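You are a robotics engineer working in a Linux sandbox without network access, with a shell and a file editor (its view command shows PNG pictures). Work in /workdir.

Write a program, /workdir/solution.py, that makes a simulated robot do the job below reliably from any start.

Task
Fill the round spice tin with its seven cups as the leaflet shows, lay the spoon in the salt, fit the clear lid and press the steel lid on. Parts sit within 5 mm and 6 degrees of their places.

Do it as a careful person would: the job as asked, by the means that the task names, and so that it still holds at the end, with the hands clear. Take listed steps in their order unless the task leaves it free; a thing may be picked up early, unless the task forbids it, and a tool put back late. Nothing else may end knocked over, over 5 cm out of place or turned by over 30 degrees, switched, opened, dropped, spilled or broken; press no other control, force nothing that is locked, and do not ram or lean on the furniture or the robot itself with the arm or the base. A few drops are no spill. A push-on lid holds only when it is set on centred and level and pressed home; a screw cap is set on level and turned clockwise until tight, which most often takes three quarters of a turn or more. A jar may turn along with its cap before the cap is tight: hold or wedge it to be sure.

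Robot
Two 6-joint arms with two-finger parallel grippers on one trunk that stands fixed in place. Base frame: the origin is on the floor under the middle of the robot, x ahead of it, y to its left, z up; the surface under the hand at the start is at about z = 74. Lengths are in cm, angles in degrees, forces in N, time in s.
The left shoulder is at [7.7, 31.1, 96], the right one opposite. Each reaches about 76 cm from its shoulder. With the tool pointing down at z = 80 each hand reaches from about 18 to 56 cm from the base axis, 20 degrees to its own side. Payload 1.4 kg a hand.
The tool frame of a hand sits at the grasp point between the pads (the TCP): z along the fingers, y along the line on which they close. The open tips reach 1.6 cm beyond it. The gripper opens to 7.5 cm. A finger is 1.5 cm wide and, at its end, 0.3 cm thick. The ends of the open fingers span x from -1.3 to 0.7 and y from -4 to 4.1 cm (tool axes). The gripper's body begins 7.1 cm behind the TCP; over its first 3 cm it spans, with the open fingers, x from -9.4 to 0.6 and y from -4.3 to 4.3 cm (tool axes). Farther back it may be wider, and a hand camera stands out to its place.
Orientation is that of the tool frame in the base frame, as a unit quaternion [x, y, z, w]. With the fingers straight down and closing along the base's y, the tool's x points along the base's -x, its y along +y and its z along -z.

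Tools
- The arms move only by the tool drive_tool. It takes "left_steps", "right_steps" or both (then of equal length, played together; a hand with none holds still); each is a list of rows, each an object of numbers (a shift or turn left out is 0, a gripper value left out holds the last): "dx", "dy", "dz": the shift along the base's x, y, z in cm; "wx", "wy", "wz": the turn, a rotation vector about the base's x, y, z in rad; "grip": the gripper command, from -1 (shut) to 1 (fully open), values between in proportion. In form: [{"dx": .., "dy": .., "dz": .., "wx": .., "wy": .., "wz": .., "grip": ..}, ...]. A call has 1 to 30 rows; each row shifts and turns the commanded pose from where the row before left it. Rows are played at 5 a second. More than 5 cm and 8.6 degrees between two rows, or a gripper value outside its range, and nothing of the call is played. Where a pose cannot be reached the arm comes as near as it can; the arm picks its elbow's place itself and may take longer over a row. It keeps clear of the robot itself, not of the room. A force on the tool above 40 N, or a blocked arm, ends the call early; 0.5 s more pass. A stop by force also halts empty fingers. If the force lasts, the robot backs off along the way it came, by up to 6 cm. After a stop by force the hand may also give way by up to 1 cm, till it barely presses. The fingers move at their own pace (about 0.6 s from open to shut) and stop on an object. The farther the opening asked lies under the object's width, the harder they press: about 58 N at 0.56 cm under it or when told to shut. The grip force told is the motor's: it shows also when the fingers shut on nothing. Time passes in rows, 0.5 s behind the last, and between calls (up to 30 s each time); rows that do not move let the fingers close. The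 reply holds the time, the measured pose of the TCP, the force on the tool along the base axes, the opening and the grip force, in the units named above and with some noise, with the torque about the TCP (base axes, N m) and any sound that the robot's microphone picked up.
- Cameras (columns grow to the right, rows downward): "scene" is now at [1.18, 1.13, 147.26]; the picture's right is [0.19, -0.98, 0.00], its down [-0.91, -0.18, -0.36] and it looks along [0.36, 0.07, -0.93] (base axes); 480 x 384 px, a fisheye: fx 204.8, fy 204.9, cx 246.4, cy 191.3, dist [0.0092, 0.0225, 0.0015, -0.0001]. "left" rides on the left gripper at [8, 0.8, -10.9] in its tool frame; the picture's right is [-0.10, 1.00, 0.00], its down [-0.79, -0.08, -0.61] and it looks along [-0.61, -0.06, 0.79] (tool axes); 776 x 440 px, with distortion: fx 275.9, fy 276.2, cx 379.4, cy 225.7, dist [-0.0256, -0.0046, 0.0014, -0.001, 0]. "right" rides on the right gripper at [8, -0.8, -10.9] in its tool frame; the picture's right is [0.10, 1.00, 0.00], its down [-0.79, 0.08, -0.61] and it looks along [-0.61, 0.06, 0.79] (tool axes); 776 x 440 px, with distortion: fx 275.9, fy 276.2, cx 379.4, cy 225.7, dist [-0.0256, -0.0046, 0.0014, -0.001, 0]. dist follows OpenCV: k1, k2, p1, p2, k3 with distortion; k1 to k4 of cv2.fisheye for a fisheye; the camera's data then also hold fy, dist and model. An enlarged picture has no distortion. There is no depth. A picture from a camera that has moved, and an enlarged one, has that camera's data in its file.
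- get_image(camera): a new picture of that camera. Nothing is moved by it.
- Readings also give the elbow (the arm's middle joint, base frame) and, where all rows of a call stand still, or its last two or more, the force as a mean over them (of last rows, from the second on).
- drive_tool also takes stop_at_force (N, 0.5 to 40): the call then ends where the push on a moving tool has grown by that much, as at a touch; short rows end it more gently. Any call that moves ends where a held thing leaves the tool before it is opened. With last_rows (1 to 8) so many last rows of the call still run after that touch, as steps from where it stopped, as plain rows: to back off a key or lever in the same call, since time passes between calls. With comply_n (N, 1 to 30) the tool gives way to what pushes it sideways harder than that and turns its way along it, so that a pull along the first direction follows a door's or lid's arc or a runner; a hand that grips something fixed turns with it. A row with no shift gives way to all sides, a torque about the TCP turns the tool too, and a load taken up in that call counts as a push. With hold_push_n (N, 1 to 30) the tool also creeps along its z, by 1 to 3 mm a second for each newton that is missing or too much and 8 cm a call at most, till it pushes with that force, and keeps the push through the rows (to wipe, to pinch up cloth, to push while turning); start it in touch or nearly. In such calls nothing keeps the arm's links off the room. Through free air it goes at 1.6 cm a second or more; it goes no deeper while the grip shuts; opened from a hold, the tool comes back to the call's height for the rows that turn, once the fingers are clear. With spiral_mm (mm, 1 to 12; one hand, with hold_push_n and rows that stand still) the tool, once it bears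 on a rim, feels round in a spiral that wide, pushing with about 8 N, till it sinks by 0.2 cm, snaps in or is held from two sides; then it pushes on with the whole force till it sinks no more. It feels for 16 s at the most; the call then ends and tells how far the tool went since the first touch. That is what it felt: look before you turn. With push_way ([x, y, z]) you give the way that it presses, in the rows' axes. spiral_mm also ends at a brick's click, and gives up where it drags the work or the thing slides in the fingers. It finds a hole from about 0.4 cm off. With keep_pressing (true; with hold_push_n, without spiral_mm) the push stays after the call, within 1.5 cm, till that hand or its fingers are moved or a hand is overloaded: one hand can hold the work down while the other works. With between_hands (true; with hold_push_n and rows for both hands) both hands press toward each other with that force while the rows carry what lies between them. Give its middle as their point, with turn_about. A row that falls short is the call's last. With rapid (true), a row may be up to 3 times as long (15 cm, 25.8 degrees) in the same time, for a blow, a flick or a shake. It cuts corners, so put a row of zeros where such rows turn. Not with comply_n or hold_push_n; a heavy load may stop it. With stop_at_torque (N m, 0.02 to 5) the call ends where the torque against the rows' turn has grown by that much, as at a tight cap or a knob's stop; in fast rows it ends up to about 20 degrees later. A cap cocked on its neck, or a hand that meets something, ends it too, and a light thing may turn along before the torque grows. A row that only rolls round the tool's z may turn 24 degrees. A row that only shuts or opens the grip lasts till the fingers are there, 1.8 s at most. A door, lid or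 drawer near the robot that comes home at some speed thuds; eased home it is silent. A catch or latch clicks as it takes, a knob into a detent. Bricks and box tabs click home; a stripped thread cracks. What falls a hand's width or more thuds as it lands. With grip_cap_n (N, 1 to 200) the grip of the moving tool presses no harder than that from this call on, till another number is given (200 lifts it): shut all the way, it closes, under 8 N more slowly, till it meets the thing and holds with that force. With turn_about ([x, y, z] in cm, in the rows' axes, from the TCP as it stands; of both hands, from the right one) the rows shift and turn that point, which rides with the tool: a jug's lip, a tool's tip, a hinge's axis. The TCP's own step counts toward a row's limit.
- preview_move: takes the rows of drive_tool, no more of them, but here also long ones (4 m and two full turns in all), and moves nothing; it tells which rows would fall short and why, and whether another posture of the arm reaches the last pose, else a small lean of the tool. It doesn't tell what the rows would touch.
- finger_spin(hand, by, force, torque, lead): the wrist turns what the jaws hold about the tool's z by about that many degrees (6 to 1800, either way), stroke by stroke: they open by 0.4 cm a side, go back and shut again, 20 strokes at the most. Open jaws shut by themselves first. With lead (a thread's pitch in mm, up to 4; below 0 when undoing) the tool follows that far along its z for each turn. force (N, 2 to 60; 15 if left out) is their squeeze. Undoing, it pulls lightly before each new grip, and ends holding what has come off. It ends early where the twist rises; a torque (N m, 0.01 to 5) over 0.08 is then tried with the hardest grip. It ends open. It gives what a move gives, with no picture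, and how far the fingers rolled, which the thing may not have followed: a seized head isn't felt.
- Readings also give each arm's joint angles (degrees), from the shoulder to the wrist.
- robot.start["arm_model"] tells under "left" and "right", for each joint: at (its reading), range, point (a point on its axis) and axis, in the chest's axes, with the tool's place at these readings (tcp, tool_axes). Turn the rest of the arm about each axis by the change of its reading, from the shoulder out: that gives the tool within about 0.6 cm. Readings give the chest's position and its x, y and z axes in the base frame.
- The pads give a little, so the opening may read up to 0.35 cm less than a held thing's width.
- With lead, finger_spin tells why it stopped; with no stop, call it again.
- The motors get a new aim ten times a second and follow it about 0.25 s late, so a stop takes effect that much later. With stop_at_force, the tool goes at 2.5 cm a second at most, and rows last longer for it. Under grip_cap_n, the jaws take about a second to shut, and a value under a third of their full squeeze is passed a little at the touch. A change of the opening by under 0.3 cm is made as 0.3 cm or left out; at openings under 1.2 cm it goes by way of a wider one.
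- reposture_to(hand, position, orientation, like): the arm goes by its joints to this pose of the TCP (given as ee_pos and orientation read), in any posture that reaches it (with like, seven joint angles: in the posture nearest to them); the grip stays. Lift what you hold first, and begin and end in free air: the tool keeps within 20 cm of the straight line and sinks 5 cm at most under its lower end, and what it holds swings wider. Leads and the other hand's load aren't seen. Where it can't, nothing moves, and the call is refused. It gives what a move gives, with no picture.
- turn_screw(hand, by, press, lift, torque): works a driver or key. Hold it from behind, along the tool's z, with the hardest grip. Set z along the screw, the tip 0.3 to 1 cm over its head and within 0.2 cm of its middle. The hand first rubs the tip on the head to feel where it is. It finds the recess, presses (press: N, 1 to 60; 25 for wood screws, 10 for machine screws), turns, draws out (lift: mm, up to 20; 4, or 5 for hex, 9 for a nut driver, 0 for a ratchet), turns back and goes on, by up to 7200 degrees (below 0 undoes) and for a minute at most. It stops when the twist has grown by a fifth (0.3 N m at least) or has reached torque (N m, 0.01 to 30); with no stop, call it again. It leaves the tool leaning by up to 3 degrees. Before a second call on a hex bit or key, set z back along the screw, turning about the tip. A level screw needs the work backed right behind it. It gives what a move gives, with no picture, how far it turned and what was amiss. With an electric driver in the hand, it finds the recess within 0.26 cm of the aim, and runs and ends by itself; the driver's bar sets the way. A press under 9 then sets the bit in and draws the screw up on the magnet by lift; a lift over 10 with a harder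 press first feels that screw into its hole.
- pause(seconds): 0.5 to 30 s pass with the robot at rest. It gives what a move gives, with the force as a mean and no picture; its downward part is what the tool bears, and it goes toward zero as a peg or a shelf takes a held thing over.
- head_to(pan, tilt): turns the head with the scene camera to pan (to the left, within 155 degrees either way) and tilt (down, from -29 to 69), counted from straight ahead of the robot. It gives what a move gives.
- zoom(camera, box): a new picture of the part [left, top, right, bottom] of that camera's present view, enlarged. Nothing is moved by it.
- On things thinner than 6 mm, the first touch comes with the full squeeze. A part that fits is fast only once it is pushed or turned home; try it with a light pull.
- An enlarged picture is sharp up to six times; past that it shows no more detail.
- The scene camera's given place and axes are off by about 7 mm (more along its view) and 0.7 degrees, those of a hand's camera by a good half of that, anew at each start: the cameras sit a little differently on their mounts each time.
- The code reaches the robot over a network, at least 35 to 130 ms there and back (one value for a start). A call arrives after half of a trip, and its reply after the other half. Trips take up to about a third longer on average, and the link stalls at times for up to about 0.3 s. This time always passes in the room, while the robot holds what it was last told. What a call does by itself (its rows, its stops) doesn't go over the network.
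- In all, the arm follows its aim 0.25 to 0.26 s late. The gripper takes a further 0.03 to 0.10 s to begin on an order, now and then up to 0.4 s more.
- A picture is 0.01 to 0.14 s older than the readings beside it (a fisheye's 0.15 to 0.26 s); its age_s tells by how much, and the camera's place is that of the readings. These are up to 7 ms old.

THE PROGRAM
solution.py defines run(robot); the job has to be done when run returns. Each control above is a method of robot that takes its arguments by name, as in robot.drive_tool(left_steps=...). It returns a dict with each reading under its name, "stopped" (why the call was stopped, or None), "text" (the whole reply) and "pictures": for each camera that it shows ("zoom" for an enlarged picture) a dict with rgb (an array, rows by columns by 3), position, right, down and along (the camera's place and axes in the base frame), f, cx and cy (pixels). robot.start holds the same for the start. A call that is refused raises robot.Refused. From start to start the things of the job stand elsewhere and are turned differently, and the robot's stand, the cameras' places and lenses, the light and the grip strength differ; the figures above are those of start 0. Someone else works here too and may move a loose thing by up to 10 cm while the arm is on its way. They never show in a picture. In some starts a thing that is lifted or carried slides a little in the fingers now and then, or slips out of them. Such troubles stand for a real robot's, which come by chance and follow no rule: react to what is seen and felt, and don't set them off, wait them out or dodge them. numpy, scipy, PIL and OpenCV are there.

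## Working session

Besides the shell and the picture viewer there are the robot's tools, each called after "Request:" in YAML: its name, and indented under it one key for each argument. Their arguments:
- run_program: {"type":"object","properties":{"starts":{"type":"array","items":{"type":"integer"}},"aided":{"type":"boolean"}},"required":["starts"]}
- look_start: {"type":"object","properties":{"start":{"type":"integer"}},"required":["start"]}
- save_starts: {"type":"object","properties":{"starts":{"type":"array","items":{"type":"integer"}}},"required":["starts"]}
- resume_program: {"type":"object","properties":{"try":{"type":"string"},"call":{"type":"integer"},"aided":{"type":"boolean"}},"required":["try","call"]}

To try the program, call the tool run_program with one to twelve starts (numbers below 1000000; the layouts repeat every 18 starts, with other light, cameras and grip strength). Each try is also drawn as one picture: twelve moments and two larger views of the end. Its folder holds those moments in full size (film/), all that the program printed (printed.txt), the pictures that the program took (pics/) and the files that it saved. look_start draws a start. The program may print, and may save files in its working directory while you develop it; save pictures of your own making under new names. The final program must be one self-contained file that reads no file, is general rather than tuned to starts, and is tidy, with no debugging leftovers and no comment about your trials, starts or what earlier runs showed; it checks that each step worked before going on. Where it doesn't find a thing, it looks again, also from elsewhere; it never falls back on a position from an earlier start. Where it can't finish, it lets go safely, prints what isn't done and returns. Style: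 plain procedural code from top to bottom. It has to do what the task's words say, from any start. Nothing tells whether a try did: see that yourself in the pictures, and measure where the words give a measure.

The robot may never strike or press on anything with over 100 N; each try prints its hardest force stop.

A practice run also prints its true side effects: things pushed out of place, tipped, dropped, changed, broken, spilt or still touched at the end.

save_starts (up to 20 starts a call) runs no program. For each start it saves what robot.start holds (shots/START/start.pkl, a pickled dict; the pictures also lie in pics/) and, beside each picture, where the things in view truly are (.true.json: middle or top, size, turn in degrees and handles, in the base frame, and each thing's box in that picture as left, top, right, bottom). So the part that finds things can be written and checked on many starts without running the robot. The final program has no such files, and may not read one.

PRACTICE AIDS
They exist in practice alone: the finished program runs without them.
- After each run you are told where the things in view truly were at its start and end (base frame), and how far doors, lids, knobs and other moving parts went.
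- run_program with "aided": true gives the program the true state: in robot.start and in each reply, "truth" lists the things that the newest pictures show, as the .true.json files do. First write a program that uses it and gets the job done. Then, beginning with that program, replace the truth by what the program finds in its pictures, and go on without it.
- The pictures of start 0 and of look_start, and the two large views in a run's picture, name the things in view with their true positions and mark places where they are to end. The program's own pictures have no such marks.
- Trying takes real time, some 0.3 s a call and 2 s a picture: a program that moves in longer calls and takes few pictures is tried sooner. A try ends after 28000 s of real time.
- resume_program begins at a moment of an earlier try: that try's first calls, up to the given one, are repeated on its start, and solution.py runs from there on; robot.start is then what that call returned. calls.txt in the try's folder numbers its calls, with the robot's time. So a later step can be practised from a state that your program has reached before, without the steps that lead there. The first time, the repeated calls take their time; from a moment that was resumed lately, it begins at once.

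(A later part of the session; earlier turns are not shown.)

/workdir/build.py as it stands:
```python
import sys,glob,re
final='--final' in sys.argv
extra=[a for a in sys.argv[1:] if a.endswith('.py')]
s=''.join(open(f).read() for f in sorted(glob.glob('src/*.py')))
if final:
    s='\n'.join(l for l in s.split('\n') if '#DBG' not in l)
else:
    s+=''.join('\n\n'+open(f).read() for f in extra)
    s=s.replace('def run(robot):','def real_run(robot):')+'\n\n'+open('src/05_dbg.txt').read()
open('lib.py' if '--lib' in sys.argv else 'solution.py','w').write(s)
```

Request:
run_program:
  starts: [90003,1170,1062,1029,90012,90013,90014,90015,90016,90017]

```text
start 90003: the program ran to its end; ended at 942 s after 813 calls; force stops 0; side effects: none; picture: runs/038_start90003/film.png
truly, at the start (base frame, cm): round spice tin middle [43.5, -2.0, 77.4], turned -90.0 degrees; salt cup middle [40.0, 17.5, 76.8], turned -90.0 degrees; turmeric cup middle [29.5, 27.7, 76.8], turned 2.0 degrees; chilli cup middle [58.4, 36.9, 76.0], turned -141.0 degrees; fennel cup middle [49.0, 17.5, 76.8], turned -90.0 degrees; mustard cup middle [37.0, 41.7, 76.5], turned 172.0 degrees; coriander cup middle [27.7, 42.9, 76.4], turned -69.0 degrees; cumin cup middle [58.4, 24.2, 76.0], turned 138.0 degrees; little spice spoon middle [34.4, 17.5, 75.2], turned -90.0 degrees; clear inner lid middle [37.0, -46.0, 75.5], turned 67.0 degrees; spice tin lid middle [42.9, -24.3, 76.1], turned 86.0 degrees; square beech board middle [40.0, 26.5, 74.4], turned -90.0 degrees; grey drying mat middle [37.6, -32.5, 74.2], turned -94.0 degrees
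truly, at the end (base frame, cm): round spice tin middle [43.5, -2.0, 77.4], turned -90.0 degrees; salt cup middle [43.6, -2.1, 76.3], turned -115.0 degrees; turmeric cup middle [49.3, -2.1, 76.3], turned -78.0 degrees; fennel cup middle [40.6, 2.9, 76.3], turned -138.0 degrees; mustard cup middle [37.9, -2.0, 76.3], turned 143.0 degrees; coriander cup middle [40.8, -7.2, 76.3], turned -43.0 degrees; cumin cup middle [46.4, -7.0, 76.3], turned 68.0 degrees; little spice spoon middle [43.6, -2.2, 76.9], turned -91.0 degrees; clear inner lid middle [43.5, -2.0, 79.3], turned 128.0 degrees; spice tin lid middle [43.5, -2.0, 81.4], turned 111.0 degrees; grey drying mat middle [37.6, -32.5, 74.2], turned -94.0 degrees; square beech board middle [40.0, 26.5, 74.4], turned -90.0 degrees
Done.

start 1170: the program ran to its end; ended at 1295 s after 1005 calls; force stops 0; side effects: none; picture: runs/038_start1170/film.png
truly, at the start (base frame, cm): round spice tin middle [43.5, -12.0, 77.4], turned -90.0 degrees; salt cup middle [27.2, 22.9, 76.8], turned -97.0 degrees; turmeric cup middle [37.8, 16.3, 76.8], turned 177.0 degrees; chilli cup middle [59.4, 26.2, 76.0], turned -12.0 degrees; fennel cup middle [49.0, 7.5, 76.8], turned -90.0 degrees; mustard cup middle [27.6, 31.8, 76.5], turned 11.0 degrees; coriander cup middle [49.8, 27.8, 76.8], turned -106.0 degrees; cumin cup middle [51.0, 17.7, 76.8], turned 158.0 degrees; little spice spoon middle [27.7, 3.9, 75.2], turned 149.0 degrees; clear inner lid middle [34.7, -56.6, 75.5], turned 24.0 degrees; spice tin lid middle [46.3, -33.1, 76.1], turned 89.0 degrees; square beech board middle [40.0, 16.5, 74.4], turned -90.0 degrees; grey drying mat middle [41.4, -41.5, 74.2], turned -91.0 degrees;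 spice tin leaflet middle [72.5, -15.3, 87.3], turned -88.0 degrees
truly, at the end (base frame, cm): round spice tin middle [43.5, -12.0, 77.4], turned -90.0 degrees; salt cup middle [43.7, -12.1, 76.3], turned -47.0 degrees; turmeric cup middle [49.4, -12.1, 76.3], turned 114.0 degrees; fennel cup middle [40.7, -7.1, 76.3], turned -16.0 degrees; mustard cup middle [37.8, -12.0, 76.3], turned -54.0 degrees; coriander cup middle [40.8, -16.9, 76.3], turned 155.0 degrees; cumin cup middle [46.5, -17.0, 76.3], turned -61.0 degrees; little spice spoon middle [43.7, -12.1, 76.9], turned -90.0 degrees; clear inner lid middle [43.5, -11.9, 79.3], turned 0.0 degrees; spice tin lid middle [43.5, -12.0, 81.4], turned -120.0 degrees; grey drying mat middle [41.4, -41.5, 74.2], turned -91.0 degrees
Done.

start 1062: the program ran to its end; ended at 1262 s after 981 calls; force stops 0; side effects: none; picture: runs/038_start1062/film.png
truly, at the start (base frame, cm): round spice tin middle [43.5, -12.0, 77.4], turned -90.0 degrees; salt cup middle [27.2, 22.9, 76.8], turned -97.0 degrees; turmeric cup middle [37.8, 16.3, 76.8], turned 177.0 degrees; chilli cup middle [59.4, 26.2, 76.0], turned -12.0 degrees; fennel cup middle [49.0, 7.5, 76.8], turned -90.0 degrees; mustard cup middle [27.6, 31.8, 76.5], turned 11.0 degrees; coriander cup middle [49.8, 27.8, 76.8], turned -106.0 degrees; cumin cup middle [51.0, 17.7, 76.8], turned 158.0 degrees; little spice spoon middle [27.7, 3.9, 75.2], turned 149.0 degrees; clear inner lid middle [34.7, -56.6, 75.5], turned 24.0 degrees; spice tin lid middle [46.3, -33.1, 76.1], turned 89.0 degrees; square beech board middle [40.0, 16.5, 74.4], turned -90.0 degrees; grey drying mat middle [41.5, -41.5, 74.2], turned -91.0 degrees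; spice tin leaflet middle [72.5, -15.3, 87.3], turned -88.0 degrees
truly, at the end (base frame, cm): round spice tin middle [43.5, -12.0, 77.4], turned -90.0 degrees; salt cup middle [43.6, -12.3, 76.3], turned -56.0 degrees; turmeric cup middle [49.4, -11.9, 76.3], turned 111.0 degrees; chilli cup middle [46.5, -7.1, 76.3], turned -40.0 degrees; fennel cup middle [40.8, -7.2, 76.3], turned -14.0 degrees; mustard cup middle [37.8, -12.0, 76.3], turned -53.0 degrees; coriander cup middle [40.8, -16.9, 76.3], turned 165.0 degrees; cumin cup middle [46.4, -17.2, 76.3], turned -65.0 degrees; little spice spoon middle [43.7, -12.3, 76.9], turned -89.0 degrees; clear inner lid middle [43.6, -12.1, 79.3], turned 0.0 degrees; spice tin lid middle [43.5, -12.0, 81.4], turned -146.0 degrees; grey drying mat middle [41.5, -41.5, 74.2], turned -91.0 degrees
Done.

start 1029: the program ran to its end; ended at 949 s after 782 calls; force stops 0; side effects: none; picture: runs/038_start1029/film.png
truly, at the start (base frame, cm): round spice tin middle [43.5, -2.0, 77.4], turned -90.0 degrees; salt cup middle [40.0, 17.5, 76.8], turned -90.0 degrees; turmeric cup middle [29.5, 27.7, 76.8], turned 2.0 degrees; chilli cup middle [58.4, 36.9, 76.0], turned -141.0 degrees; fennel cup middle [49.0, 17.5, 76.8], turned -90.0 degrees; mustard cup middle [37.0, 41.7, 76.5], turned 172.0 degrees; coriander cup middle [27.7, 42.9, 76.4], turned -69.0 degrees; cumin cup middle [58.4, 24.2, 76.0], turned 138.0 degrees; little spice spoon middle [34.4, 17.5, 75.2], turned -90.0 degrees; clear inner lid middle [37.0, -46.0, 75.5], turned 67.0 degrees; spice tin lid middle [42.9, -24.3, 76.1], turned 86.0 degrees; grey drying mat middle [37.6, -32.5, 74.2], turned -94.0 degrees; square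 beech board middle [40.0, 26.5, 74.4], turned -90.0 degrees
truly, at the end (base frame, cm): round spice tin middle [43.5, -2.0, 77.4], turned -90.0 degrees; salt cup middle [43.6, -2.0, 76.3], turned -110.0 degrees; turmeric cup middle [49.4, -2.1, 76.3], turned 63.0 degrees; chilli cup middle [46.5, 3.1, 76.3], turned -102.0 degrees; fennel cup middle [40.6, 3.0, 76.3], turned -135.0 degrees; mustard cup middle [37.9, -2.1, 76.3], turned 151.0 degrees; coriander cup middle [40.7, -6.9, 76.3], turned 85.0 degrees; cumin cup middle [46.5, -6.9, 76.3], turned 67.0 degrees; little spice spoon middle [43.6, -2.1, 76.9], turned -90.0 degrees; clear inner lid middle [43.6, -2.0, 79.3], turned 133.0 degrees; spice tin lid middle [43.5, -2.0, 81.4], turned 116.0 degrees; grey drying mat middle [37.6, -32.5, 74.2], turned -94.0 degrees; square beech board middle [40.0, 26.5, 74.4], turned -90.0 degrees
Done.

start 90012: the program ran to its end; ended at 1123 s after 880 calls; force stops 0; side effects: none; picture: runs/038_start90012/film.png
truly, at the start (base frame, cm): round spice tin middle [37.9, -24.8, 77.4], turned -89.0 degrees; salt cup middle [35.0, -2.5, 76.8], turned -90.0 degrees; turmeric cup middle [27.9, 5.0, 76.8], turned 104.0 degrees; chilli cup middle [44.0, 15.5, 76.8], turned -90.0 degrees; fennel cup middle [44.0, -2.5, 76.8], turned -90.0 degrees; mustard cup middle [27.4, 16.0, 76.8], turned -94.0 degrees; coriander cup middle [35.9, 22.4, 76.4], turned -13.0 degrees; cumin cup middle [48.7, 7.0, 76.8], turned -34.0 degrees; little spice spoon middle [21.7, -8.1, 74.5], turned 162.0 degrees; clear inner lid middle [36.4, -68.9, 75.5], turned -113.0 degrees; spice tin lid middle [42.0, -46.5, 76.1], turned 90.0 degrees; square beech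 board middle [35.0, 6.5, 74.4], turned -90.0 degrees; grey drying mat middle [37.2, -55.0, 74.2], turned -90.0 degrees; spice tin leaflet middle [69.3, -25.3, 87.3], turned -83.0 degrees
truly, at the end (base frame, cm): round spice tin middle [37.9, -24.8, 77.4], turned -89.0 degrees; salt cup middle [38.0, -24.7, 76.3], turned -120.0 degrees; turmeric cup middle [43.9, -24.8, 76.3], turned 26.0 degrees; chilli cup middle [40.8, -19.7, 76.3], turned -93.0 degrees; fennel cup middle [35.1, -19.9, 76.3], turned -136.0 degrees; mustard cup middle [32.2, -24.9, 76.3], turned 91.0 degrees; coriander cup middle [35.3, -30.0, 76.3], turned -37.0 degrees; cumin cup middle [40.9, -29.8, 76.3], turned -148.0 degrees; little spice spoon middle [38.0, -24.9, 76.9], turned -90.0 degrees; spice tin lid middle [37.9, -24.8, 81.4], turned 125.0 degrees; grey drying mat middle [37.2, -55.0, 74.2], turned -90.0 degrees
Done.

start 90013: the program ran to its end; ended at 1313 s after 1032 calls; force stops 0; side effects: none; picture: runs/038_start90013/film.png
truly, at the start (base frame, cm): round spice tin middle [53.5, -12.0, 77.4], turned -90.0 degrees; salt cup middle [57.2, 10.1, 76.8], turned -67.0 degrees; turmeric cup middle [45.0, 15.7, 76.8], turned -110.0 degrees; chilli cup middle [58.7, 21.1, 76.8], turned 94.0 degrees; fennel cup middle [66.6, 14.2, 76.3], turned -4.0 degrees; mustard cup middle [38.7, 24.7, 76.8], turned 64.0 degrees; coriander cup middle [49.5, 32.6, 76.4], turned 10.0 degrees; cumin cup middle [69.8, 24.5, 76.0], turned -133.0 degrees; little spice spoon middle [41.0, 2.3, 74.8], turned 41.0 degrees; clear inner lid middle [41.5, -59.7, 75.5], turned -74.0 degrees; spice tin lid middle [54.0, -32.4, 76.1], turned -91.0 degrees; grey drying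 mat middle [52.2, -43.2, 74.2], turned -92.0 degrees; square beech board middle [50.0, 16.5, 74.4], turned -90.0 degrees
truly, at the end (base frame, cm): round spice tin middle [53.5, -12.0, 77.4], turned -90.0 degrees; salt cup middle [53.6, -12.2, 76.3], turned -114.0 degrees; turmeric cup middle [59.4, -12.0, 76.3], turned -169.0 degrees; mustard cup middle [47.9, -11.9, 76.3], turned -15.0 degrees; coriander cup middle [50.8, -16.9, 76.3], turned -21.0 degrees; little spice spoon middle [53.6, -12.3, 76.9], turned -92.0 degrees; spice tin lid middle [53.5, -12.0, 81.4], turned -66.0 degrees; grey drying mat middle [52.2, -43.2, 74.2], turned -92.0 degrees
Done.

start 90014: the program ran to its end; ended at 1294 s after 1006 calls; force stops 0; side effects: none; picture: runs/038_start90014/film.png
truly, at the start (base frame, cm): round spice tin middle [48.5, -12.0, 77.4], turned -90.0 degrees; salt cup middle [45.0, 7.5, 76.8], turned -90.0 degrees; turmeric cup middle [44.0, 14.9, 76.8], turned -15.0 degrees; chilli cup middle [64.4, 12.3, 76.0], turned 76.0 degrees; fennel cup middle [54.0, 7.5, 76.8], turned -90.0 degrees; mustard cup middle [38.4, 31.3, 76.7], turned 94.0 degrees; coriander cup middle [48.0, 27.4, 76.8], turned -22.0 degrees; cumin cup middle [61.2, 26.1, 76.4], turned -12.0 degrees; little spice spoon middle [34.7, 0.2, 74.4], turned -91.0 degrees; clear inner lid middle [38.6, -61.5, 75.5], turned -74.0 degrees; spice tin lid middle [36.8, -36.4, 76.1], turned 37.0 degrees; grey drying mat middle [46.9, -44.1, 74.2], turned -90.0 degrees; square beech board middle [45.0, 16.5, 74.4], turned -90.0 degrees
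truly, at the end (base frame, cm): round spice tin middle [48.5, -12.0, 77.4], turned -90.0 degrees; salt cup middle [48.5, -12.0, 76.3], turned -125.0 degrees; turmeric cup middle [54.2, -12.1, 76.3], turned -83.0 degrees; fennel cup middle [45.7, -6.8, 76.3], turned -25.0 degrees; mustard cup middle [42.8, -11.9, 76.3], turned -1.0 degrees; little spice spoon middle [48.7, -12.1, 76.9], turned -93.0 degrees; spice tin lid middle [48.5, -12.0, 81.4], turned 72.0 degrees; grey drying mat middle [46.9, -44.1, 74.2], turned -90.0 degrees
Done.

start 90015: the program ran to its end; ended at 1602 s after 1312 calls; force stops 0; side effects: none; picture: runs/038_start90015/film.png
truly, at the start (base frame, cm): round spice tin middle [50.5, -8.3, 77.4], turned -94.0 degrees; salt cup middle [46.1, 10.5, 76.8], turned 111.0 degrees; turmeric cup middle [44.2, 24.3, 76.8], turned -60.0 degrees; chilli cup middle [59.0, 30.5, 76.8], turned -90.0 degrees; fennel cup middle [59.0, 12.5, 76.8], turned -90.0 degrees; mustard cup middle [38.3, 33.8, 76.8], turned 51.0 degrees; coriander cup middle [50.6, 34.2, 76.8], turned 77.0 degrees; cumin cup middle [67.2, 21.3, 76.0], turned 179.0 degrees; little spice spoon middle [35.6, 11.6, 74.8], turned -64.0 degrees; clear inner lid middle [50.3, -55.6, 75.5], turned -148.0 degrees; spice tin lid middle [56.3, -30.8, 76.1], turned 88.0 degrees; grey drying mat middle [51.2, -39.2, 74.2], turned -92.0 degrees; square beech board middle [50.0, 21.5, 74.4], turned -90.0 degrees
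truly, at the end (base frame, cm): round spice tin middle [50.5, -8.2, 77.4], turned -94.0 degrees; salt cup middle [50.7, -8.4, 76.3], turned 94.0 degrees; turmeric cup middle [56.4, -8.3, 76.3], turned -100.0 degrees; chilli cup middle [53.3, -3.1, 76.3], turned -115.0 degrees; mustard cup middle [44.8, -8.4, 76.3], turned 15.0 degrees; coriander cup middle [47.8, -13.1, 76.3], turned 105.0 degrees; little spice spoon middle [50.8, -8.3, 76.9], turned -87.0 degrees; clear inner lid middle [50.7, -8.2, 79.3], turned -89.0 degrees; spice tin lid middle [50.5, -8.2, 81.4], turned 113.0 degrees
Done.

start 90016: the program ran to its end; ended at 972 s after 821 calls; force stops 0; side effects: none; picture: runs/038_start90016/film.png
truly, at the start (base frame, cm): round spice tin middle [43.5, -2.0, 77.4], turned -90.0 degrees; salt cup middle [40.0, 17.5, 76.8], turned -90.0 degrees; turmeric cup middle [31.0, 26.5, 76.8], turned -90.0 degrees; chilli cup middle [58.2, 33.4, 76.0], turned -98.0 degrees; fennel cup middle [49.0, 17.5, 76.8], turned -90.0 degrees; mustard cup middle [52.0, 42.1, 76.5], turned 122.0 degrees; coriander cup middle [41.5, 25.6, 76.8], turned 87.0 degrees; cumin cup middle [56.7, 24.4, 76.0], turned -158.0 degrees; little spice spoon middle [34.1, 14.2, 75.2], turned 75.0 degrees; clear inner lid middle [34.2, -47.6, 75.5], turned 66.0 degrees; spice tin lid middle [44.5, -24.3, 76.1], turned 88.0 degrees; square beech board middle [40.0, 26.5, 74.4], turned -90.0 degrees; grey drying mat middle [39.4, -32.6, 74.2], turned -92.0 degrees
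truly, at the end (base frame, cm): round spice tin middle [43.5, -2.0, 77.4], turned -90.0 degrees; salt cup middle [43.6, -2.0, 76.3], turned -115.0 degrees; turmeric cup middle [49.3, -2.1, 76.3], turned -27.0 degrees; chilli cup middle [46.4, 2.8, 76.3], turned -55.0 degrees; fennel cup middle [40.6, 2.9, 76.3], turned -134.0 degrees; mustard cup middle [37.8, -2.0, 76.3], turned 105.0 degrees; coriander cup middle [40.6, -7.0, 76.3], turned -34.0 degrees; cumin cup middle [46.4, -7.0, 76.3], turned 136.0 degrees; little spice spoon middle [43.6, -2.0, 76.9], turned -90.0 degrees; clear inner lid middle [43.6, -2.0, 79.3], turned 132.0 degrees; spice tin lid middle [43.5, -2.0, 81.4], turned 108.0 degrees; grey drying mat middle [39.4, -32.6, 74.2], turned -92.0 degrees; square beech board middle [40.0, 26.5, 74.4], turned -90.0 degrees
Done.

start 90017: the program ran to its end; ended at 1475 s after 1160 calls; force stops 0; side effects: none; picture: runs/038_start90017/film.png
truly, at the start (base frame, cm): round spice tin middle [48.5, -17.0, 77.4], turned -90.0 degrees; salt cup middle [45.1, 5.3, 76.8], turned -91.0 degrees; turmeric cup middle [36.0, 19.9, 76.8], turned -125.0 degrees; chilli cup middle [62.3, 12.7, 76.0], turned -126.0 degrees; fennel cup middle [54.1, 5.1, 76.8], turned -91.0 degrees; mustard cup middle [38.8, 28.2, 76.8], turned -53.0 degrees; coriander cup middle [46.2, 15.5, 76.8], turned -70.0 degrees; cumin cup middle [54.3, 14.1, 76.8], turned -91.0 degrees; little spice spoon middle [31.3, 2.4, 75.2], turned -124.0 degrees; clear inner lid middle [43.5, -64.2, 75.5], turned 134.0 degrees; spice tin lid middle [46.0, -37.8, 76.1], turned 175.0 degrees; square beech board middle [45.3, 14.3, 74.4], turned -91.0 degrees
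truly, at the end (base frame, cm): round spice tin middle [48.5, -17.0, 77.4], turned -90.0 degrees; salt cup middle [48.7, -16.9, 76.3], turned -121.0 degrees; turmeric cup middle [54.4, -17.2, 76.3], turned 158.0 degrees; fennel cup middle [45.8, -12.0, 76.3], turned -18.0 degrees; mustard cup middle [42.8, -16.8, 76.3], turned -147.0 degrees; coriander cup middle [45.6, -21.8, 76.3], turned -56.0 degrees; cumin cup middle [51.3, -22.1, 76.3], turned 75.0 degrees; little spice spoon middle [48.7, -16.9, 76.9], turned -91.0 degrees; spice tin lid middle [48.5, -17.0, 81.4], turned -161.0 degrees; grey drying mat middle [47.7, -46.8, 74.2], turned -88.0 degrees
Done.
```

```bash
cd /workdir && for d in runs/038_*; do echo "== $d  moves: $(grep -c '====' $d/log.txt)  notseen: $(grep -c 'NOT SEEN' $d/log.txt) fallback: $(grep -c FALLBACK $d/log.txt) tinagain: $(grep -c 'TIN AGAIN' $d/log.txt) surveyfail: $(grep -c 'SURVEY FAILED' $d/log.txt)"; grep '====' $d/log.txt | awk '{printf "%s:%s%s ", $4, substr($5=="cup"?$6:$7,1,1), ($NF=="STOP"?"(s)":"")}'; echo; done; cat lg.sh; grep -n -i "slip\|left the\|thud" -r runs/038_*/log.txt runs/038_*/calls.txt | cut -c1-220 | head -30
```

```text
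== runs/038_start1029  moves: 10  notseen: 0 fallback: 0 tinagain: 0 surveyfail: 0
salt:l fennel:l chilli:l turmeric:l cumin:l coriander:l mustard:l little:l clear:r spice:r 
== runs/038_start1062  moves: 15  notseen: 0 fallback: 0 tinagain: 0 surveyfail: 0
salt:l fennel:r fennel:r chilli:l(s) chilli:r turmeric:r cumin:l(s) cumin:r coriander:l(s) coriander:r mustard:l(s) mustard:r little:r clear:r spice:r 
== runs/038_start1170  moves: 16  notseen: 2 fallback: 0 tinagain: 0 surveyfail: 0
salt:l fennel:r fennel:r chilli:l(s) chilli:r fennel:r turmeric:r cumin:l(s) cumin:r coriander:l(s) coriander:r mustard:l(s) mustard:r little:r clear:r spice:r 
== runs/038_start90003  moves: 11  notseen: 0 fallback: 0 tinagain: 1 surveyfail: 0
salt:l fennel:l chilli:l turmeric:l cumin:l coriander:l mustard:l fennel:r little:l clear:r spice:r 
== runs/038_start90012  moves: 13  notseen: 0 fallback: 0 tinagain: 0 surveyfail: 0
salt:r fennel:r chilli:r turmeric:r cumin:r coriander:l(s) coriander:r mustard:r fennel:r little:r(s) little:r clear:r spice:r 
== runs/038_start90013  moves: 17  notseen: 0 fallback: 0 tinagain: 0 surveyfail: 0
salt:l salt:r fennel:l(s) fennel:r chilli:l(s) chilli:r turmeric:r cumin:l(s) cumin:r coriander:l(s) coriander:r mustard:l(s) mustard:r little:l(s) little:r clear:r spice:r 
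== runs/038_start90014  moves: 16  notseen: 0 fallback: 0 tinagain: 0 surveyfail: 0
salt:r fennel:r chilli:l(s) chilli:r turmeric:r cumin:l(s) fennel:r cumin:r coriander:l(s) coriander:r mustard:l(s) mustard:r little:r clear:r spice:r spice:r 
== runs/038_start90015  moves: 21  notseen: 2 fallback: 0 tinagain: 0 surveyfail: 0
salt:r fennel:l(s) fennel:r fennel:r fennel:r chilli:l(s) chilli:l(s) chilli:r turmeric:l(s) turmeric:r chilli:r cumin:l(s) cumin:r coriander:l(s) coriander:r mustard:l(s) mustard:r little:l(s) little:l clear:r spice:r 
== runs/038_start90016  moves: 11  notseen: 0 fallback: 0 tinagain: 0 surveyfail: 0
salt:l fennel:l chilli:l turmeric:l cumin:l coriander:l mustard:l little:l(s) little:l clear:r spice:r 
== runs/038_start90017  moves: 19  notseen: 0 fallback: 0 tinagain: 0 surveyfail: 0
salt:r fennel:r chilli:l(s) chilli:r chilli:r turmeric:r cumin:l(s) cumin:r cumin:r coriander:l(s) coriander:r coriander:r(s) coriander:r mustard:l(s) mustard:r little:r fennel:r clear:r spice:r 
#!/bin/bash
# lg.sh RUN FROM-REGEX [N]
grep -vE "creep| go |gap " runs/$1/log.txt | awk -v p="$2" '$0~p{f=1} f' | sed -E 's/ tin \[[^]]*\]$//; s/ +/ /g' | cut -c1-${4:-170} | head -${3:-60}
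runs/038_start90014/log.txt:952:1198.6 v195 STOPPED stopped in row 4 (right hand): the held thing left the tool; the commanded pose is now the measured one [-0.2, 1.0, 0.8]
runs/038_start90017/log.txt:453: 600.3 v94  STOPPED stopped in row 3 (right hand): the held thing left the tool; the commanded pose is now the measured one [0.3, 0.7, -2.7]
runs/038_start90017/log.txt:608: 799.4 v121 STOPPED stopped in row 2 (right hand): the held thing left the tool; the commanded pose is now the measured one [0.8, 0.0, -1.5]
```

```bash
cd /workdir && grep -vE "creep| go |gap " runs/038_start90015/log.txt | grep -E "====|SURVEY|NOT SEEN|down|STOPPED|room now" | sed -E 's/ +/ /g' | cut -c1-230 | head -60; echo; grep -vE "creep| go |gap " runs/038_start1170/log.txt | grep -B6 -A6 -E "NOT SEEN" | sed -E 's/ +/ /g' | cut -c1-200 | head -40
```

```text
 15.3 v1 SURVEY [51.33 -9.34 80.8 ] 0.75
 15.3 v1 ==== salt cup right pitch 30 yaw 0 w 5.4 [0. 0. 0.82] room 0.60 [46.93 9.49 78.8 ] 45 -> [51.33 -9.34 78.6 ] 25 TIN
 69.4 v11 room now 0.60 short 0.15 25.00
 97.1 v26 down [ 0.08 -0.01 -0.09] est [51.41 -9.34 78.36]
 115.3 v27 SURVEY [51.34 -9.34 80.8 ] 0.76 sal [0.17 0.02] 0.59
 115.3 v27 ==== fennel cup left pitch 30 yaw 0 w 5.4 [-0.35 0. 0.82] room 0.60 [59.92 11.44 78.8 ] -20 -> [37.82 -2.53 78. ] -45 STOP
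 181.4 v33 SURVEY [51.35 -9.32 80.8 ] 0.78 sal [0.14 0.01] 0.61
 181.4 v33 ==== fennel cup right pitch 30 yaw 0 w 5.4 [-0.7 0. 0.82] room 0.58 [38.83 -2.98 78. ] 15 -> [48.48 -4.36 78.6 ] 110 TIN
 220.9 v40 room now 0.55 short 0.15 110.00
 261.1 v52 down [-0.01 0.09 -0.17] est [48.48 -4.28 78.28]
 281.0 v53 SURVEY [51.35 -9.34 80.8 ] 0.81 sal [0.15 0.02] 0.61 fen [0.26 0.25] 0.70
 281.0 v53 ==== fennel cup right pitch 30 yaw 0 w 4.0 [0.08 0. 0.99] room 0.58 [48.74 -4.13 78.3 ] 105 -> [48.48 -4.37 78.3 ] 105 TIN
 362.8 v65 SURVEY [51.35 -9.33 80.8 ] 0.81 sal [0.14 0.02] 0.63 fen [0.45 0.2 ] 0.69
 362.8 v65 ==== fennel cup right pitch 30 yaw 0 w 4.0 [0.08 0. 0.99] room 0.60 [48.93 -4.17 78.3 ] 105 -> [48.49 -4.37 78.3 ] 105 TIN
 430.1 v74 SURVEY [51.35 -9.34 80.8 ] 0.80 sal [0.15 0.02] 0.60 fen [ 0.17 -0.16] 0.69
 430.1 v74 ==== chilli cup left pitch 25 yaw 0 w 5.4 [0.07 0. 0.78] room 0.60 [59.92 29.49 78.8 ] 0 -> [37.8 -2.52 78. ] -45 STOP
 446.4 v77 NOT SEEN 0.08 [-0.04 -0.4 -0.12]
 446.4 v78 NOT SEEN 0.16 [-0.84 1.74 -0.96]
 458.7 v79 SURVEY [51.31 -9.33 80.8 ] 0.80 sal [0.17 0.01] 0.60 fen [ 0.16 -0.17] 0.68
 458.7 v79 ==== chilli cup left pitch 15 yaw 0 w 5.4 [-0.13 0. 0.73] room 0.60 [56.33 25.04 78.8 ] -5 -> [37.79 -2.57 78. ] -45 STOP
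 519.6 v85 SURVEY [51.35 -9.34 80.8 ] 0.80 sal [0.16 0.02] 0.60 fen [ 0.16 -0.17] 0.69
 519.6 v85 ==== chilli cup right pitch 35 yaw 0 w 5.4 [-0.07 0. 0.86] room 0.39 [38.04 -2.11 78. ] 35 -> [54.29 -4.37 78.6 ] 50 TIN
 557.2 v92 room now 0.36 short 0.15 50.00
 589.9 v104 down [0.07 0.05 0.16] est [54.37 -4.31 78.62]
 608.6 v105 SURVEY [51.36 -9.34 80.8 ] 0.85 sal [0.16 0.01] 0.61 fen [ 0.17 -0.16] 0.83 chi [0.2 0.04] 0.68
 608.6 v105 ==== turmeric cup left pitch 15 yaw 0 w 5.4 [-0.13 0. 0.73] room 0.60 [45.07 23.26 78.8 ] -10 -> [ 37.81 -10.53 78. ] -15 STOP
 672.1 v111 SURVEY [51.33 -9.34 80.8 ] 0.84 sal [0.16 0.02] 0.62 fen [ 0.17 -0.15] 0.83 chi [0.2 0.04] 0.68
 672.1 v111 ==== turmeric cup right pitch 35 yaw 0 w 5.4 [-0.07 0. 0.86] room 0.34 [ 38.28 -10.27 78. ] 30 -> [57.14 -9.34 78.6 ] -10 TIN
 709.6 v117 room now 0.31 short 0.45 -10.00
 731.4 v125 down [ 0.03 0.02 -0.03] est [57.17 -9.33 78.72]
 749.4 v126 SURVEY [51.37 -9.34 80.8 ] 0.82 sal [0.15 0. ] 0.62 fen [ 0.19 -0.17] 0.82 chi [0.27 0.04] 0.91 tur [ 0.08 -0.04] 0.81
 749.4 v126 ==== chilli cup right pitch 30 yaw 0 w 4.0 [0.08 0. 0.99] room 0.59 [54.5 -4.34 78.3 ] 65 -> [54.23 -4.38 78.3 ] 65 TIN
 814.7 v135 SURVEY [51.39 -9.34 80.8 ] 0.83 sal [0.15 0. ] 0.61 fen [ 0.17 -0.17] 0.80 chi [-0.05 0.19] 0.88 tur [ 0.08 -0.04] 0.81
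 814.7 v135 ==== cumin cup left pitch 40 yaw 0 w 5.4 [-0.48 0. 0.91] room 0.60 [68.24 20.28 78. ] -10 -> [50.88 10.95 78.8 ] -25 STOP
 878.9 v140 SURVEY [51.37 -9.34 80.8 ] 0.82 sal [ 0.17 -0. ] 0.60 fen [ 0.18 -0.17] 0.80 chi [-0.03 0.19] 0.87 tur [ 0.09 -0.04] 0.82
 878.9 v140 ==== cumin cup right pitch 40 yaw 0 w 5.4 [-0.13 0. 0.91] room 0.28 [51.78 11.1 78.8 ] 45 -> [ 54.23 -14.3 79.4 ] -60 TIN
 925.8 v148 room now 0.28 short 0.95 -60.00
 959.6 v163 down [ 0.03 -0.02 0.06] est [ 54.26 -14.32 79.31]
 977.5 v164 SURVEY [51.37 -9.34 80.8 ] 0.81 sal [0.16 0.01] 0.60 fen [ 0.17 -0.16] 0.81 chi [-0.05 0.2 ] 0.88 tur [ 0.1 -0.04] 0.87 cum [-0.09 0.01] 0.99
 977.5 v164 ==== coriander cup left pitch 15 yaw 0 w 5.4 [-0.48 0. 0.73] room 0.60 [51.53 33.25 78.8 ] 5 -> [ 37.85 -10.54 78. ] -15 STOP
1041.7 v169 SURVEY [51.35 -9.34 80.8 ] 0.82 sal [0.16 0.02] 0.60 fen [ 0.17 -0.15] 0.81 chi [-0.05 0.2 ] 0.89 tur [ 0.08 -0.03] 0.85 cum [-0.08 -0. ] 0.99
1041.7 v169 ==== coriander cup right pitch 5 yaw 0 w 5.4 [-0.33 0. 0.7 ] room 0.31 [ 37.97 -10.3 78. ] 10 -> [ 48.49 -14.3 78.6 ] 55 TIN
1081.6 v175 room now 0.24 short 0.55 55.00
1101.2 v183 down [ 0.06 0.07 -0.06] est [ 48.54 -14.23 78.79]
1120.2 v184 SURVEY [51.33 -9.34 80.8 ] 0.84 sal [0.17 0.03] 0.61 fen [ 0.18 -0.16] 0.81 chi [-0.04 0.2 ] 0.88 tur [ 0.09 -0.04] 0.87 cum [-0.06 0.02] 1.00 cor [0.07 0.12] 0.95
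1120.2 v184 ==== mustard cup left pitch 15 yaw 0 w 5.4 [-0.48 0. 0.73] room 0.60 [39.2 32.84 78.8 ] 5 -> [ 37.78 -10.53 78. ] -15 STOP
1181.8 v189 SURVEY [51.33 -9.33 80.8 ] 0.82 sal [0.15 0.01] 0.59 fen [ 0.18 -0.17] 0.81 chi [-0.05 0.18] 0.88 tur [ 0.08 -0.05] 0.86 cum [-0.06 -0. ] 0.99 cor [0.06 0.1 ] 0.95
1181.8 v189 ==== mustard cup right pitch 10 yaw 0 w 5.4 [-0.41 0. 0.71] room 0.19 [ 37.87 -10.29 78. ] 20 -> [45.6 -9.33 78.6 ] 0 TIN
1216.5 v195 room now 0.28 short 1.15 0.00
1237.3 v207 down [ 0.04 -0.04 -0.03] est [45.65 -9.37 79.43]
1256.0 v208 SURVEY [51.35 -9.33 80.8 ] 0.83 sal [0.16 0.02] 0.60 fen [ 0.2 -0.18] 0.91 chi [-0.03 0.18] 0.88 tur [ 0.1 -0.05] 0.89 cum [-0.05 -0. ] 0.99 cor [0.08 0.09] 0.94 mus [ 0.06 -0.08] 0.98
1256.0 v209 SURVEY [51.37 -9.35 80.8 ] 0.84 sal [0.16 0.01] 0.58 fen [ 0.19 -0.16] 0.91 chi [-0.03 0.2 ] 0.87 tur [ 0.11 -0.04] 0.87 cum [-0.06 0.01] 1.00 cor [0.08 0.1 ] 0.94 mus [ 0.05 -0.07] 0.99
1282.6 v210 ==== little spice spoon left pitch 5 yaw 0 w 0.8 [2.19 0. 0.91] room 0.39 [35.86 11.88 74.95] -62 -> [50.9 10.95 75.7 ] -85 STOP
1349.5 v216 SURVEY [51.35 -9.34 80.8 ] 0.85 sal [0.15 0.01] 0.57 fen [ 0.19 -0.16] 0.90 chi [-0.02 0.2 ] 0.86 tur [ 0.1 -0.03] 0.89 cum [-0.06 0.01] 1.00 cor [0.08 0.1 ] 0.94 mus [ 0.05 -0.07] 0.98
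1371.4 v217 ==== little spice spoon left pitch 45 yaw 0 w 0.8 [ 1.56 0. -0.46] room 0.33 [51.29 10.6 75.65] -84 -> [51.5 -8.18 77.35] -90 TIN
1410.0 v224 room now 0.30 short 0.95 -90.00
1426.6 v228 down [-0.01 0.02 -0.12] est [51.47 -8.16 78.18]
1448.0 v229 SURVEY [51.33 -9.33 80.8 ] 0.85 sal [ 0.18 -0.12] 0.63 fen [ 0.2 -0.17] 0.92 chi [-0.03 0.18] 0.87 tur [ 0.1 -0.03] 0.87 cum [-0.05 -0. ] 0.96 cor [0.08 0.1 ] 0.94 mus [ 0.06 -0.07] 0.98
1448.0 v230 ==== clear inner lid right pitch 15 yaw 0 w 2.0 [0.16 0. 2.18] room 0.60 [ 51.06 -56.7 74.86] -30 -> [51.37 -9.35 78.7 ] 25 TIN
1484.8 v236 room now 0.60 short 0.15 25.00

 131.1 v20 cups [0.15 0.09 0.02 0.08 0.03 0.16 0.14] [5 4 0 2 1 6 3] [0.6 0.89 0.8 0.65 0.92 0.9 0.83] [ 0.01 0. -0. ]
 131.1 v20 standing 0.60 0.58 2 [ 0.12 -0.04 -2.5 ]
 131.1 v20 SURVEY [ 42.28 -12.38 80.8 ] 0.75 sal [ 0.12 -0.04] 0.58
 131.1 v20 ==== fennel cup right pitch 30 yaw 0 w 5.4 [-0.35 0. 0.82] room 0.60 [47.8 7.26 78.8 ] 40 -> [39.42 -7.42 78.6 ] 115 TIN
 144.9 v21 fingers right [0.73 0.38 0.23] [0.49]
 144.9 v22 fix [-0.79 -1.08 -0.44] [-6.3 -2.63 -0. ] cover 1.00
 151.8 v23 NOT SEEN 0.10 [-0.52 0.39 -0.19]
 151.8 v24 NOT SEEN 0.12 [-1.29 0.44 -0.38]
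 168.5 v25 cups [0.14 0.1 0.04 0.12 0.03 0.15 0.11] [5 4 0 3 1 6 2] [0.6 0.82 0.81 0.62 0.92 0.89 0.8 ] [ 0.01 0. -0.01]
 168.5 v25 standing 0.60 0.58 2 [ 0.12 -0.05 -2.5 ]
 168.5 v25 SURVEY [ 42.29 -12.38 80.8 ] 0.76 sal [ 0.12 -0.05] 0.58
 168.5 v25 ==== fennel cup right pitch 35 yaw 0 w 5.4 [-0.07 0. 0.86] room 0.60 [44.7 13.5 78.8] 45 -> [39.43 -7.41 78.6 ] 115 TIN
 183.4 v26 fingers right [0.73 0.38 0.24] [0.48]
 183.4 v27 fix [-0.58 -1.15 -0.64] [-6.29 -3.18 0. ] cover 1.00
```

```bash
cd /workdir && for a in "90014 952" "90017 453" "90017 608"; do set -- $a; echo "=== $1"; sed -n "$(($2-8)),$(($2+14))p" runs/038_start$1/log.txt | grep -vE "standing| cups " | sed -E 's/ +/ /g' | cut -c1-190; done
```

```text
=== 90014
1189.6 v194 gap 0 2.08 44.30 [-1.6, 0.5, -0.1]
1190.6 v194 creep [0.21 0.06 0.14] [-0.7 0.1 -2.5]
1191.6 v194 creep [ 0.01 -0.09 -0.05] [-2.5 0.2 -1.6]
1192.7 v194 creep [ 0.03 0. -0.01] [ 1.1 -0.4 -2.6]
1193.9 v194 creep [ 0. 0. -0.01] [ 0.5 -0.1 -2.7]
1195.2 v194 creep [-0.06 0. -0.04] [-1.5 0.2 -3.3]
1196.4 v194 creep [-0.05 0.08 -0.15] [-4.3 1.8 -1.5]
1196.4 v195 held [-0.04 0.01 -0.07] [-0.15 -0.33 -0. ] cover 0.95 2.08
1198.6 v195 STOPPED stopped in row 4 (right hand): the held thing left the tool; the commanded pose is now the measured one [-0.2, 1.0, 0.8]
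1200.4 v195 gap 4.00 3.99 0.10 [0.2, -0.7, 0.2]
1207.9 v195 gap 7.50 7.49 0.10 [1.0, 0.9, -1.0]
1207.9 v196 ON TIN 0.67 [ 1.16 -0.31 -1.89] 1.20 False
1207.9 v197 ==== spice tin lid right pitch 10 yaw 0 w 2.0 [0.11 0. 2.24] room 0.60 [ 37.64 -37.38 75.65] -15 -> [ 48.99 -12.52 81.25] 25 TIN
1217.9 v198 fix [0.47 0.11 0.04] [ 0.15 -1.65 0.03] cover 0.95
1221.2 v198 gap 5.00 5.12 0.10 [0.1, -0.3, 0.3]
1221.2 v198 go 0 [-0.16 -0.1 0. ] 0.19
1222.5 v198 creep [ 0.06 -0.02 -0.01] [-2.8 1.1 -1.1]
1223.7 v198 creep [-0.05 0.05 0.01] [-1. 0.5 0.6]
1225.0 v198 creep [-0.18 0.04 -0.06] [ 0.4 -0.7 1.1]
1225.0 v199 fix [ 0.09 -0.05 -0.02] [-0.1 0.14 -0. ] cover 0.90
1225.0 v199 stage 3.50 0.30 est [ 37.92 -37.47 79.23]
1226.3 v199 go 1 [-0.04 0.06 0.03] 0.08
1227.5 v199 creep [-0.03 0.05 0.08] [0.2 0.8 0.3]
=== 90017
 588.8 v94 creep [0.06 0.05 0.03] [ 0.2 -1.3 0.8]
 589.9 v94 creep [-0.06 0.1 0.09] [-0.7 -0.4 1.4]
 592.9 v94 gap 0 5.31 16.10 [-0.2, 0.7, -0.4]
 594.4 v94 creep [0.13 0.05 0.18] [0.1 0.6 0. ]
 595.4 v94 creep [-0.04 0.02 -0.13] [ 1.3 -0.1 -2.5]
 596.4 v94 creep [ 0.08 0.03 -0.01] [-0.7 0.6 -1.1]
 597.6 v94 creep [-0.02 -0.01 -0.09] [-0.3 0.6 -1.5]
 598.6 v94 creep [-0.02 0. -0.15] [ 0.6 0.9 -1.7]
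 600.3 v94 STOPPED stopped in row 3 (right hand): the held thing left the tool; the commanded pose is now the measured one [0.3, 0.7, -2.7]
 602.1 v94 gap 7.50 7.45 0.10 [-0.2, -0.3, 0.2]
 603.1 v94 creep [-0.03 -0.03 -0.18] [ 0. -0.1 -0.4]
 604.1 v94 creep [-0.14 -0.03 -0.18] [ 0.3 -0.5 -0.5]
 605.1 v94 creep [ 0. 0.01 -0.15] [ 0.2 -0.2 -1.2]
 606.3 v94 creep [-0.15 -0.06 -0.31] [ 0.8 -0.2 -0.2]
 616.0 v94 gap 7.50 7.45 0.10 [-1.3, 0.3, -0.4]
 616.0 v95 SURVEY [ 48.78 -16.38 80.8 ] 0.85 sal [0.14 0.05] 0.63 fen [0.2 0.1] 0.85 chi [ 0.01 -0.08] 0.93 tur [ 0.17 -0.17] 0.82
 616.0 v95 ==== cumin cup right pitch 35 yaw 0 w 5.4 [-0.07 0. 0.86] room 0.38 [ 35.15 -20.87 78. ] 65 -> [ 51.64 -21.34 78.6 ] -75 TIN
 627.4 v96 fix [ 0.04 -0.42 0.02] [-0.99 0.44 0. ] cover 1.00
=== 90017
 789.6 v121 fix [-0.03 0.08 -0.02] [ 0.05 -0. -0. ] cover 1.00
 789.6 v121 stage 1.60 0.07 est [ 33.03 -19.48 79.57]
 790.9 v121 creep [-0.15 -0.04 -0.11] [0.2 0.1 0.3]
 791.9 v121 creep [ 0.05 -0. 0.05] [0.2 0.3 0.6]
 792.9 v121 creep [0.11 0.1 0.13] [0.6 0.2 0.9]
 796.1 v121 gap 0 5.18 16.40 [-0.2, 0.5, 0.0]
 797.1 v121 creep [-0.01 0.02 -0.09] [ 0.1 0.1 -1.5]
 798.2 v121 creep [-0.01 -0.09 -0.11] [ 0.7 0.4 -1.7]
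 799.4 v121 STOPPED stopped in row 2 (right hand): the held thing left the tool; the commanded pose is now the measured one [0.8, 0.0, -1.5]
 801.2 v121 gap 7.50 7.51 0.00 [0.8, 0.2, 0.3]
 802.3 v121 creep [0.1 0.04 0.11] [-0.3 0.6 -1.9]
 803.3 v121 creep [-0.06 -0.06 -0.14] [ 0.8 -0.2 0.1]
 804.3 v121 creep [-0.01 0.03 -0.09] [-0.2 -0.4 -0.7]
 805.5 v121 creep [-0.11 -0.08 -0.11] [ 1.1 0.6 -0.9]
 806.8 v121 creep [-0.07 0.03 -0.02] [ 0.7 0.7 -0.6]
 808.0 v121 creep [-0.08 -0.03 -0.14] [-0.5 0.6 -0.7]
 817.9 v121 gap 7.50 7.51 0.00 [0.0, 0.7, -0.3]
```

View /workdir/runs/038_start90017/film.png

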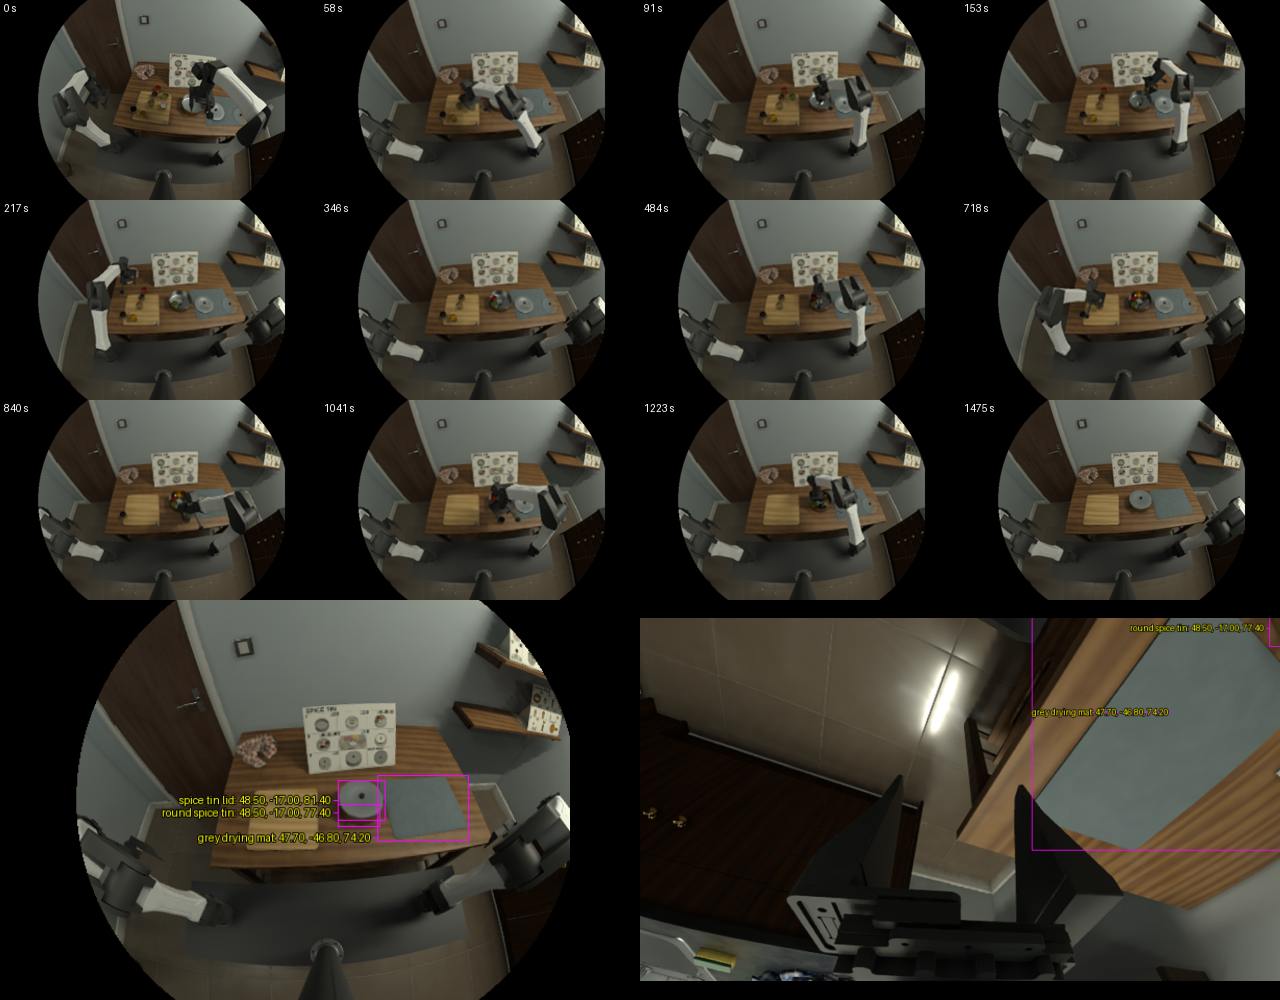

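```bash
cd /workdir && cp -r src old/src_v11 && python3 build.py --final && cp solution.py old/final_v2.py && wc solution.py && awk 'length>120' solution.py | wc -l && grep -n -i -E "dbg|truth|trial|start [0-9]|open\(|pickle|import |earlier|debug" solution.py; python3 -m pyflakes solution.py 2>&1 | head; python3 -c "import ast;ast.parse(open('solution.py').read())"; cat src/24_motion.py | grep -v '#DBG'
```

```text
 1636 10020 76001 solution.py
0
6:import cv2
7:import numpy as np
8:from scipy.optimize import linear_sum_assignment
9:from scipy.spatial.transform import Rotation
python3.13: No module named pyflakes


# ---------------------------------------------------------------- moving

def listen(w, reply):
    """Keep whether the steel lid was last heard to snap home or to pop off."""
    heard = reply.get("text", "").partition("heard:")[2]
    if "snap" in heard or "pop" in heard:
        w["snapped"] = heard.rfind("snap") > heard.rfind("pop")
    return reply


def note(w, reply):
    """Keep what a reply tells of both hands."""
    for hand in HANDS:
        w[hand].update(pos=np.array(reply[hand + "_ee_pos"]), gap=reply[hand + "_finger_gap"],
                       rot=Rotation.from_quat(reply[hand + "_orientation"]).as_matrix())
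    return listen(w, reply)


def play_rows(w, arm, rows, **options):
    reply = note(w, w["robot"].drive_tool(**{arm["hand"] + "_steps": rows}, **options))
    return not reply["stopped"]


def pose_of(arm):
    """Where the tool truly is: its reading, set right by what a camera last saw."""
    return arm["pos"] + arm["offset"], arm["tilt"] @ arm["rot"]


def as_read(arm, pos, rot):
    return pos - arm["offset"], arm["tilt"].T @ rot


def usual_offset(arm):
    return np.median(arm["offsets"], 0)


def forget_sightings(arm):
    """Go back to the usual error of the arm's readings, as before a move to another place."""
    arm.update(offset=usual_offset(arm), tilt=np.eye(3))


def drive(w, arm, path, step=2.5):
    """Lead the tool through poses as they would be read. Each joint is sent on by the slack that
    it must take up first. Tells whether the tool got through."""
    rows, pos, rot = [], arm["pos"], arm["rot"]
    joints, slack = inverse(arm, pos, rot)[0], arm["slack"]
    for next_pos, next_rot in path:
        last, joints = joints, inverse(arm, next_pos, next_rot)[0]
        slack = np.clip(slack + 4 * (joints - last), -SLACK, SLACK)
        plain, sent = forward(arm, joints), forward(arm, joints + slack - arm["slack"])
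        next_pos, next_rot = next_pos + sent[0] - plain[0], sent[1] @ plain[1].T @ next_rot
        move = np.r_[next_pos - pos, turn_vector(next_rot @ rot.T)]
        count = int(max(size(move[:3]) / step, size(move[3:]) / 0.12)) + 1
        rows += [dict(zip(("dx", "dy", "dz", "wx", "wy", "wz"), (move / count).tolist()))] * count
        pos, rot = next_pos, next_rot
    rows.append(STILL)
    done = all(play_rows(w, arm, rows[i:i + 30]) for i in range(0, len(rows), 30))
    arm["slack"] = np.clip(slack + joints - inverse(arm, arm["pos"], arm["rot"])[0], -SLACK, SLACK)
    arm["parked"] = False
    return done


def off_by(arm, pos, rot):
    """How far the tool is from a pose; height counts for less, and a degree for 0.08 cm."""
    now_pos, now_rot = pose_of(arm)
    return max(size((pos - now_pos) * [1, 1, 0.4]), 0.08 * np.degrees(size(turn_vector(rot @ now_rot.T))))


def go(w, arm, pos, rot, within):
    """Go to a pose in free air, and make up for what the soft joints leave short."""
    for _ in range(5):
        if off_by(arm, pos, rot) < within:
            break
        if not drive(w, arm, [as_read(arm, pos, rot)]):
            return False
    return True


def creep(w, arm, pos, rot, step=0.7):
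    """Go straight to a pose in short steps, each set right by the readings. Ends where it is held up."""
    start = pose_of(arm)[0]
    count, way, short = int(size(pos - start) / step) + 1, unit(pos - start), 0.0
    for k in range(1, count + 1):
        aim, was_short = start + (pos - start) * k / count, short
        if not drive(w, arm, [as_read(arm, aim, rot)], step=1.0):
            return False
        short = (aim - pose_of(arm)[0]) @ way
        if way[2] < 0 and was_short > 0.2 and short > max(0.45, was_short + 0.5 * size(pos - start) / count):
            return False
    return True


def rise(w, arm, by, step=0.7):
    pos, rot = pose_of(arm)
    return creep(w, arm, pos + by * UP, rot, step)


def push_down(w, arm, force, rows, way=-UP):
    """Let the tool sink till it pushes with this force."""
    return play_rows(w, arm, [STILL] * rows, hold_push_n=force, push_way=way.tolist())


def within_reach(arm, pos, rot):
    """The position, drawn toward the shoulder as far as the arm needs to reach it with ease."""
    options = pos - np.arange(0, 12, 0.25)[:, None] * unit(level(pos - arm["shoulder"]))
    return options[np.argmax(inverse(arm, options, rot)[1] > 4)]


def yaw_of(rot):
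    return bearing(rot[:, 1]) - 90


def travel(w, arm, pos, rot):
    """Rise clear of everything, swing round the shoulder and come down to a pose."""
    pos, rot = as_read(arm, pos, rot)
    ends, leans = [], []
    for p, r in ((arm["pos"], arm["rot"]), (pos, rot)):
        out = level(p - arm["shoulder"])
        ends.append([bearing(out), size(out), max(p[2], HIGH), wrap(yaw_of(r) - bearing(out))])
        leans.append(spin(-yaw_of(r)) @ r)
    first, change, lean = np.array(ends[0]), np.diff(ends, axis=0)[0], turn_vector(leans[1] @ leans[0].T)
    count = int(max(abs(change[0]) / 3, abs(change[1]) / 2.3, abs(change[0] + change[3]) / 6.5, size(lean) / 0.1)) + 1
    path = []
    for part in np.linspace(0, 1, count + 1):
        way, out, z, yaw = first + part * change
        r = spin(way + yaw) @ turn(part * lean) @ leans[0]
        path.append((within_reach(arm, level(arm["shoulder"]) + out * heading(way) + z * UP, r), r))
    return drive(w, arm, path + [(within_reach(arm, pos, rot), rot)], step=3.0)


def set_gap(w, arm, gap, force=20):
    play_rows(w, arm, [{"grip": float(np.clip(2 * gap / OPEN - 1, -1, 1))}] + [STILL] * 4, grip_cap_n=force)


def park(w, arm):
    """Take an empty hand out of the head camera's view."""
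    if not arm["parked"] and not arm["loaded"]:
        side = np.sign(arm["shoulder"][1])
        forget_sightings(arm)
        travel(w, arm, np.array([14, 52 * side, 97]), tool_turn(70 * side, 0))
        set_gap(w, arm, OPEN)
        arm["parked"] = True
```

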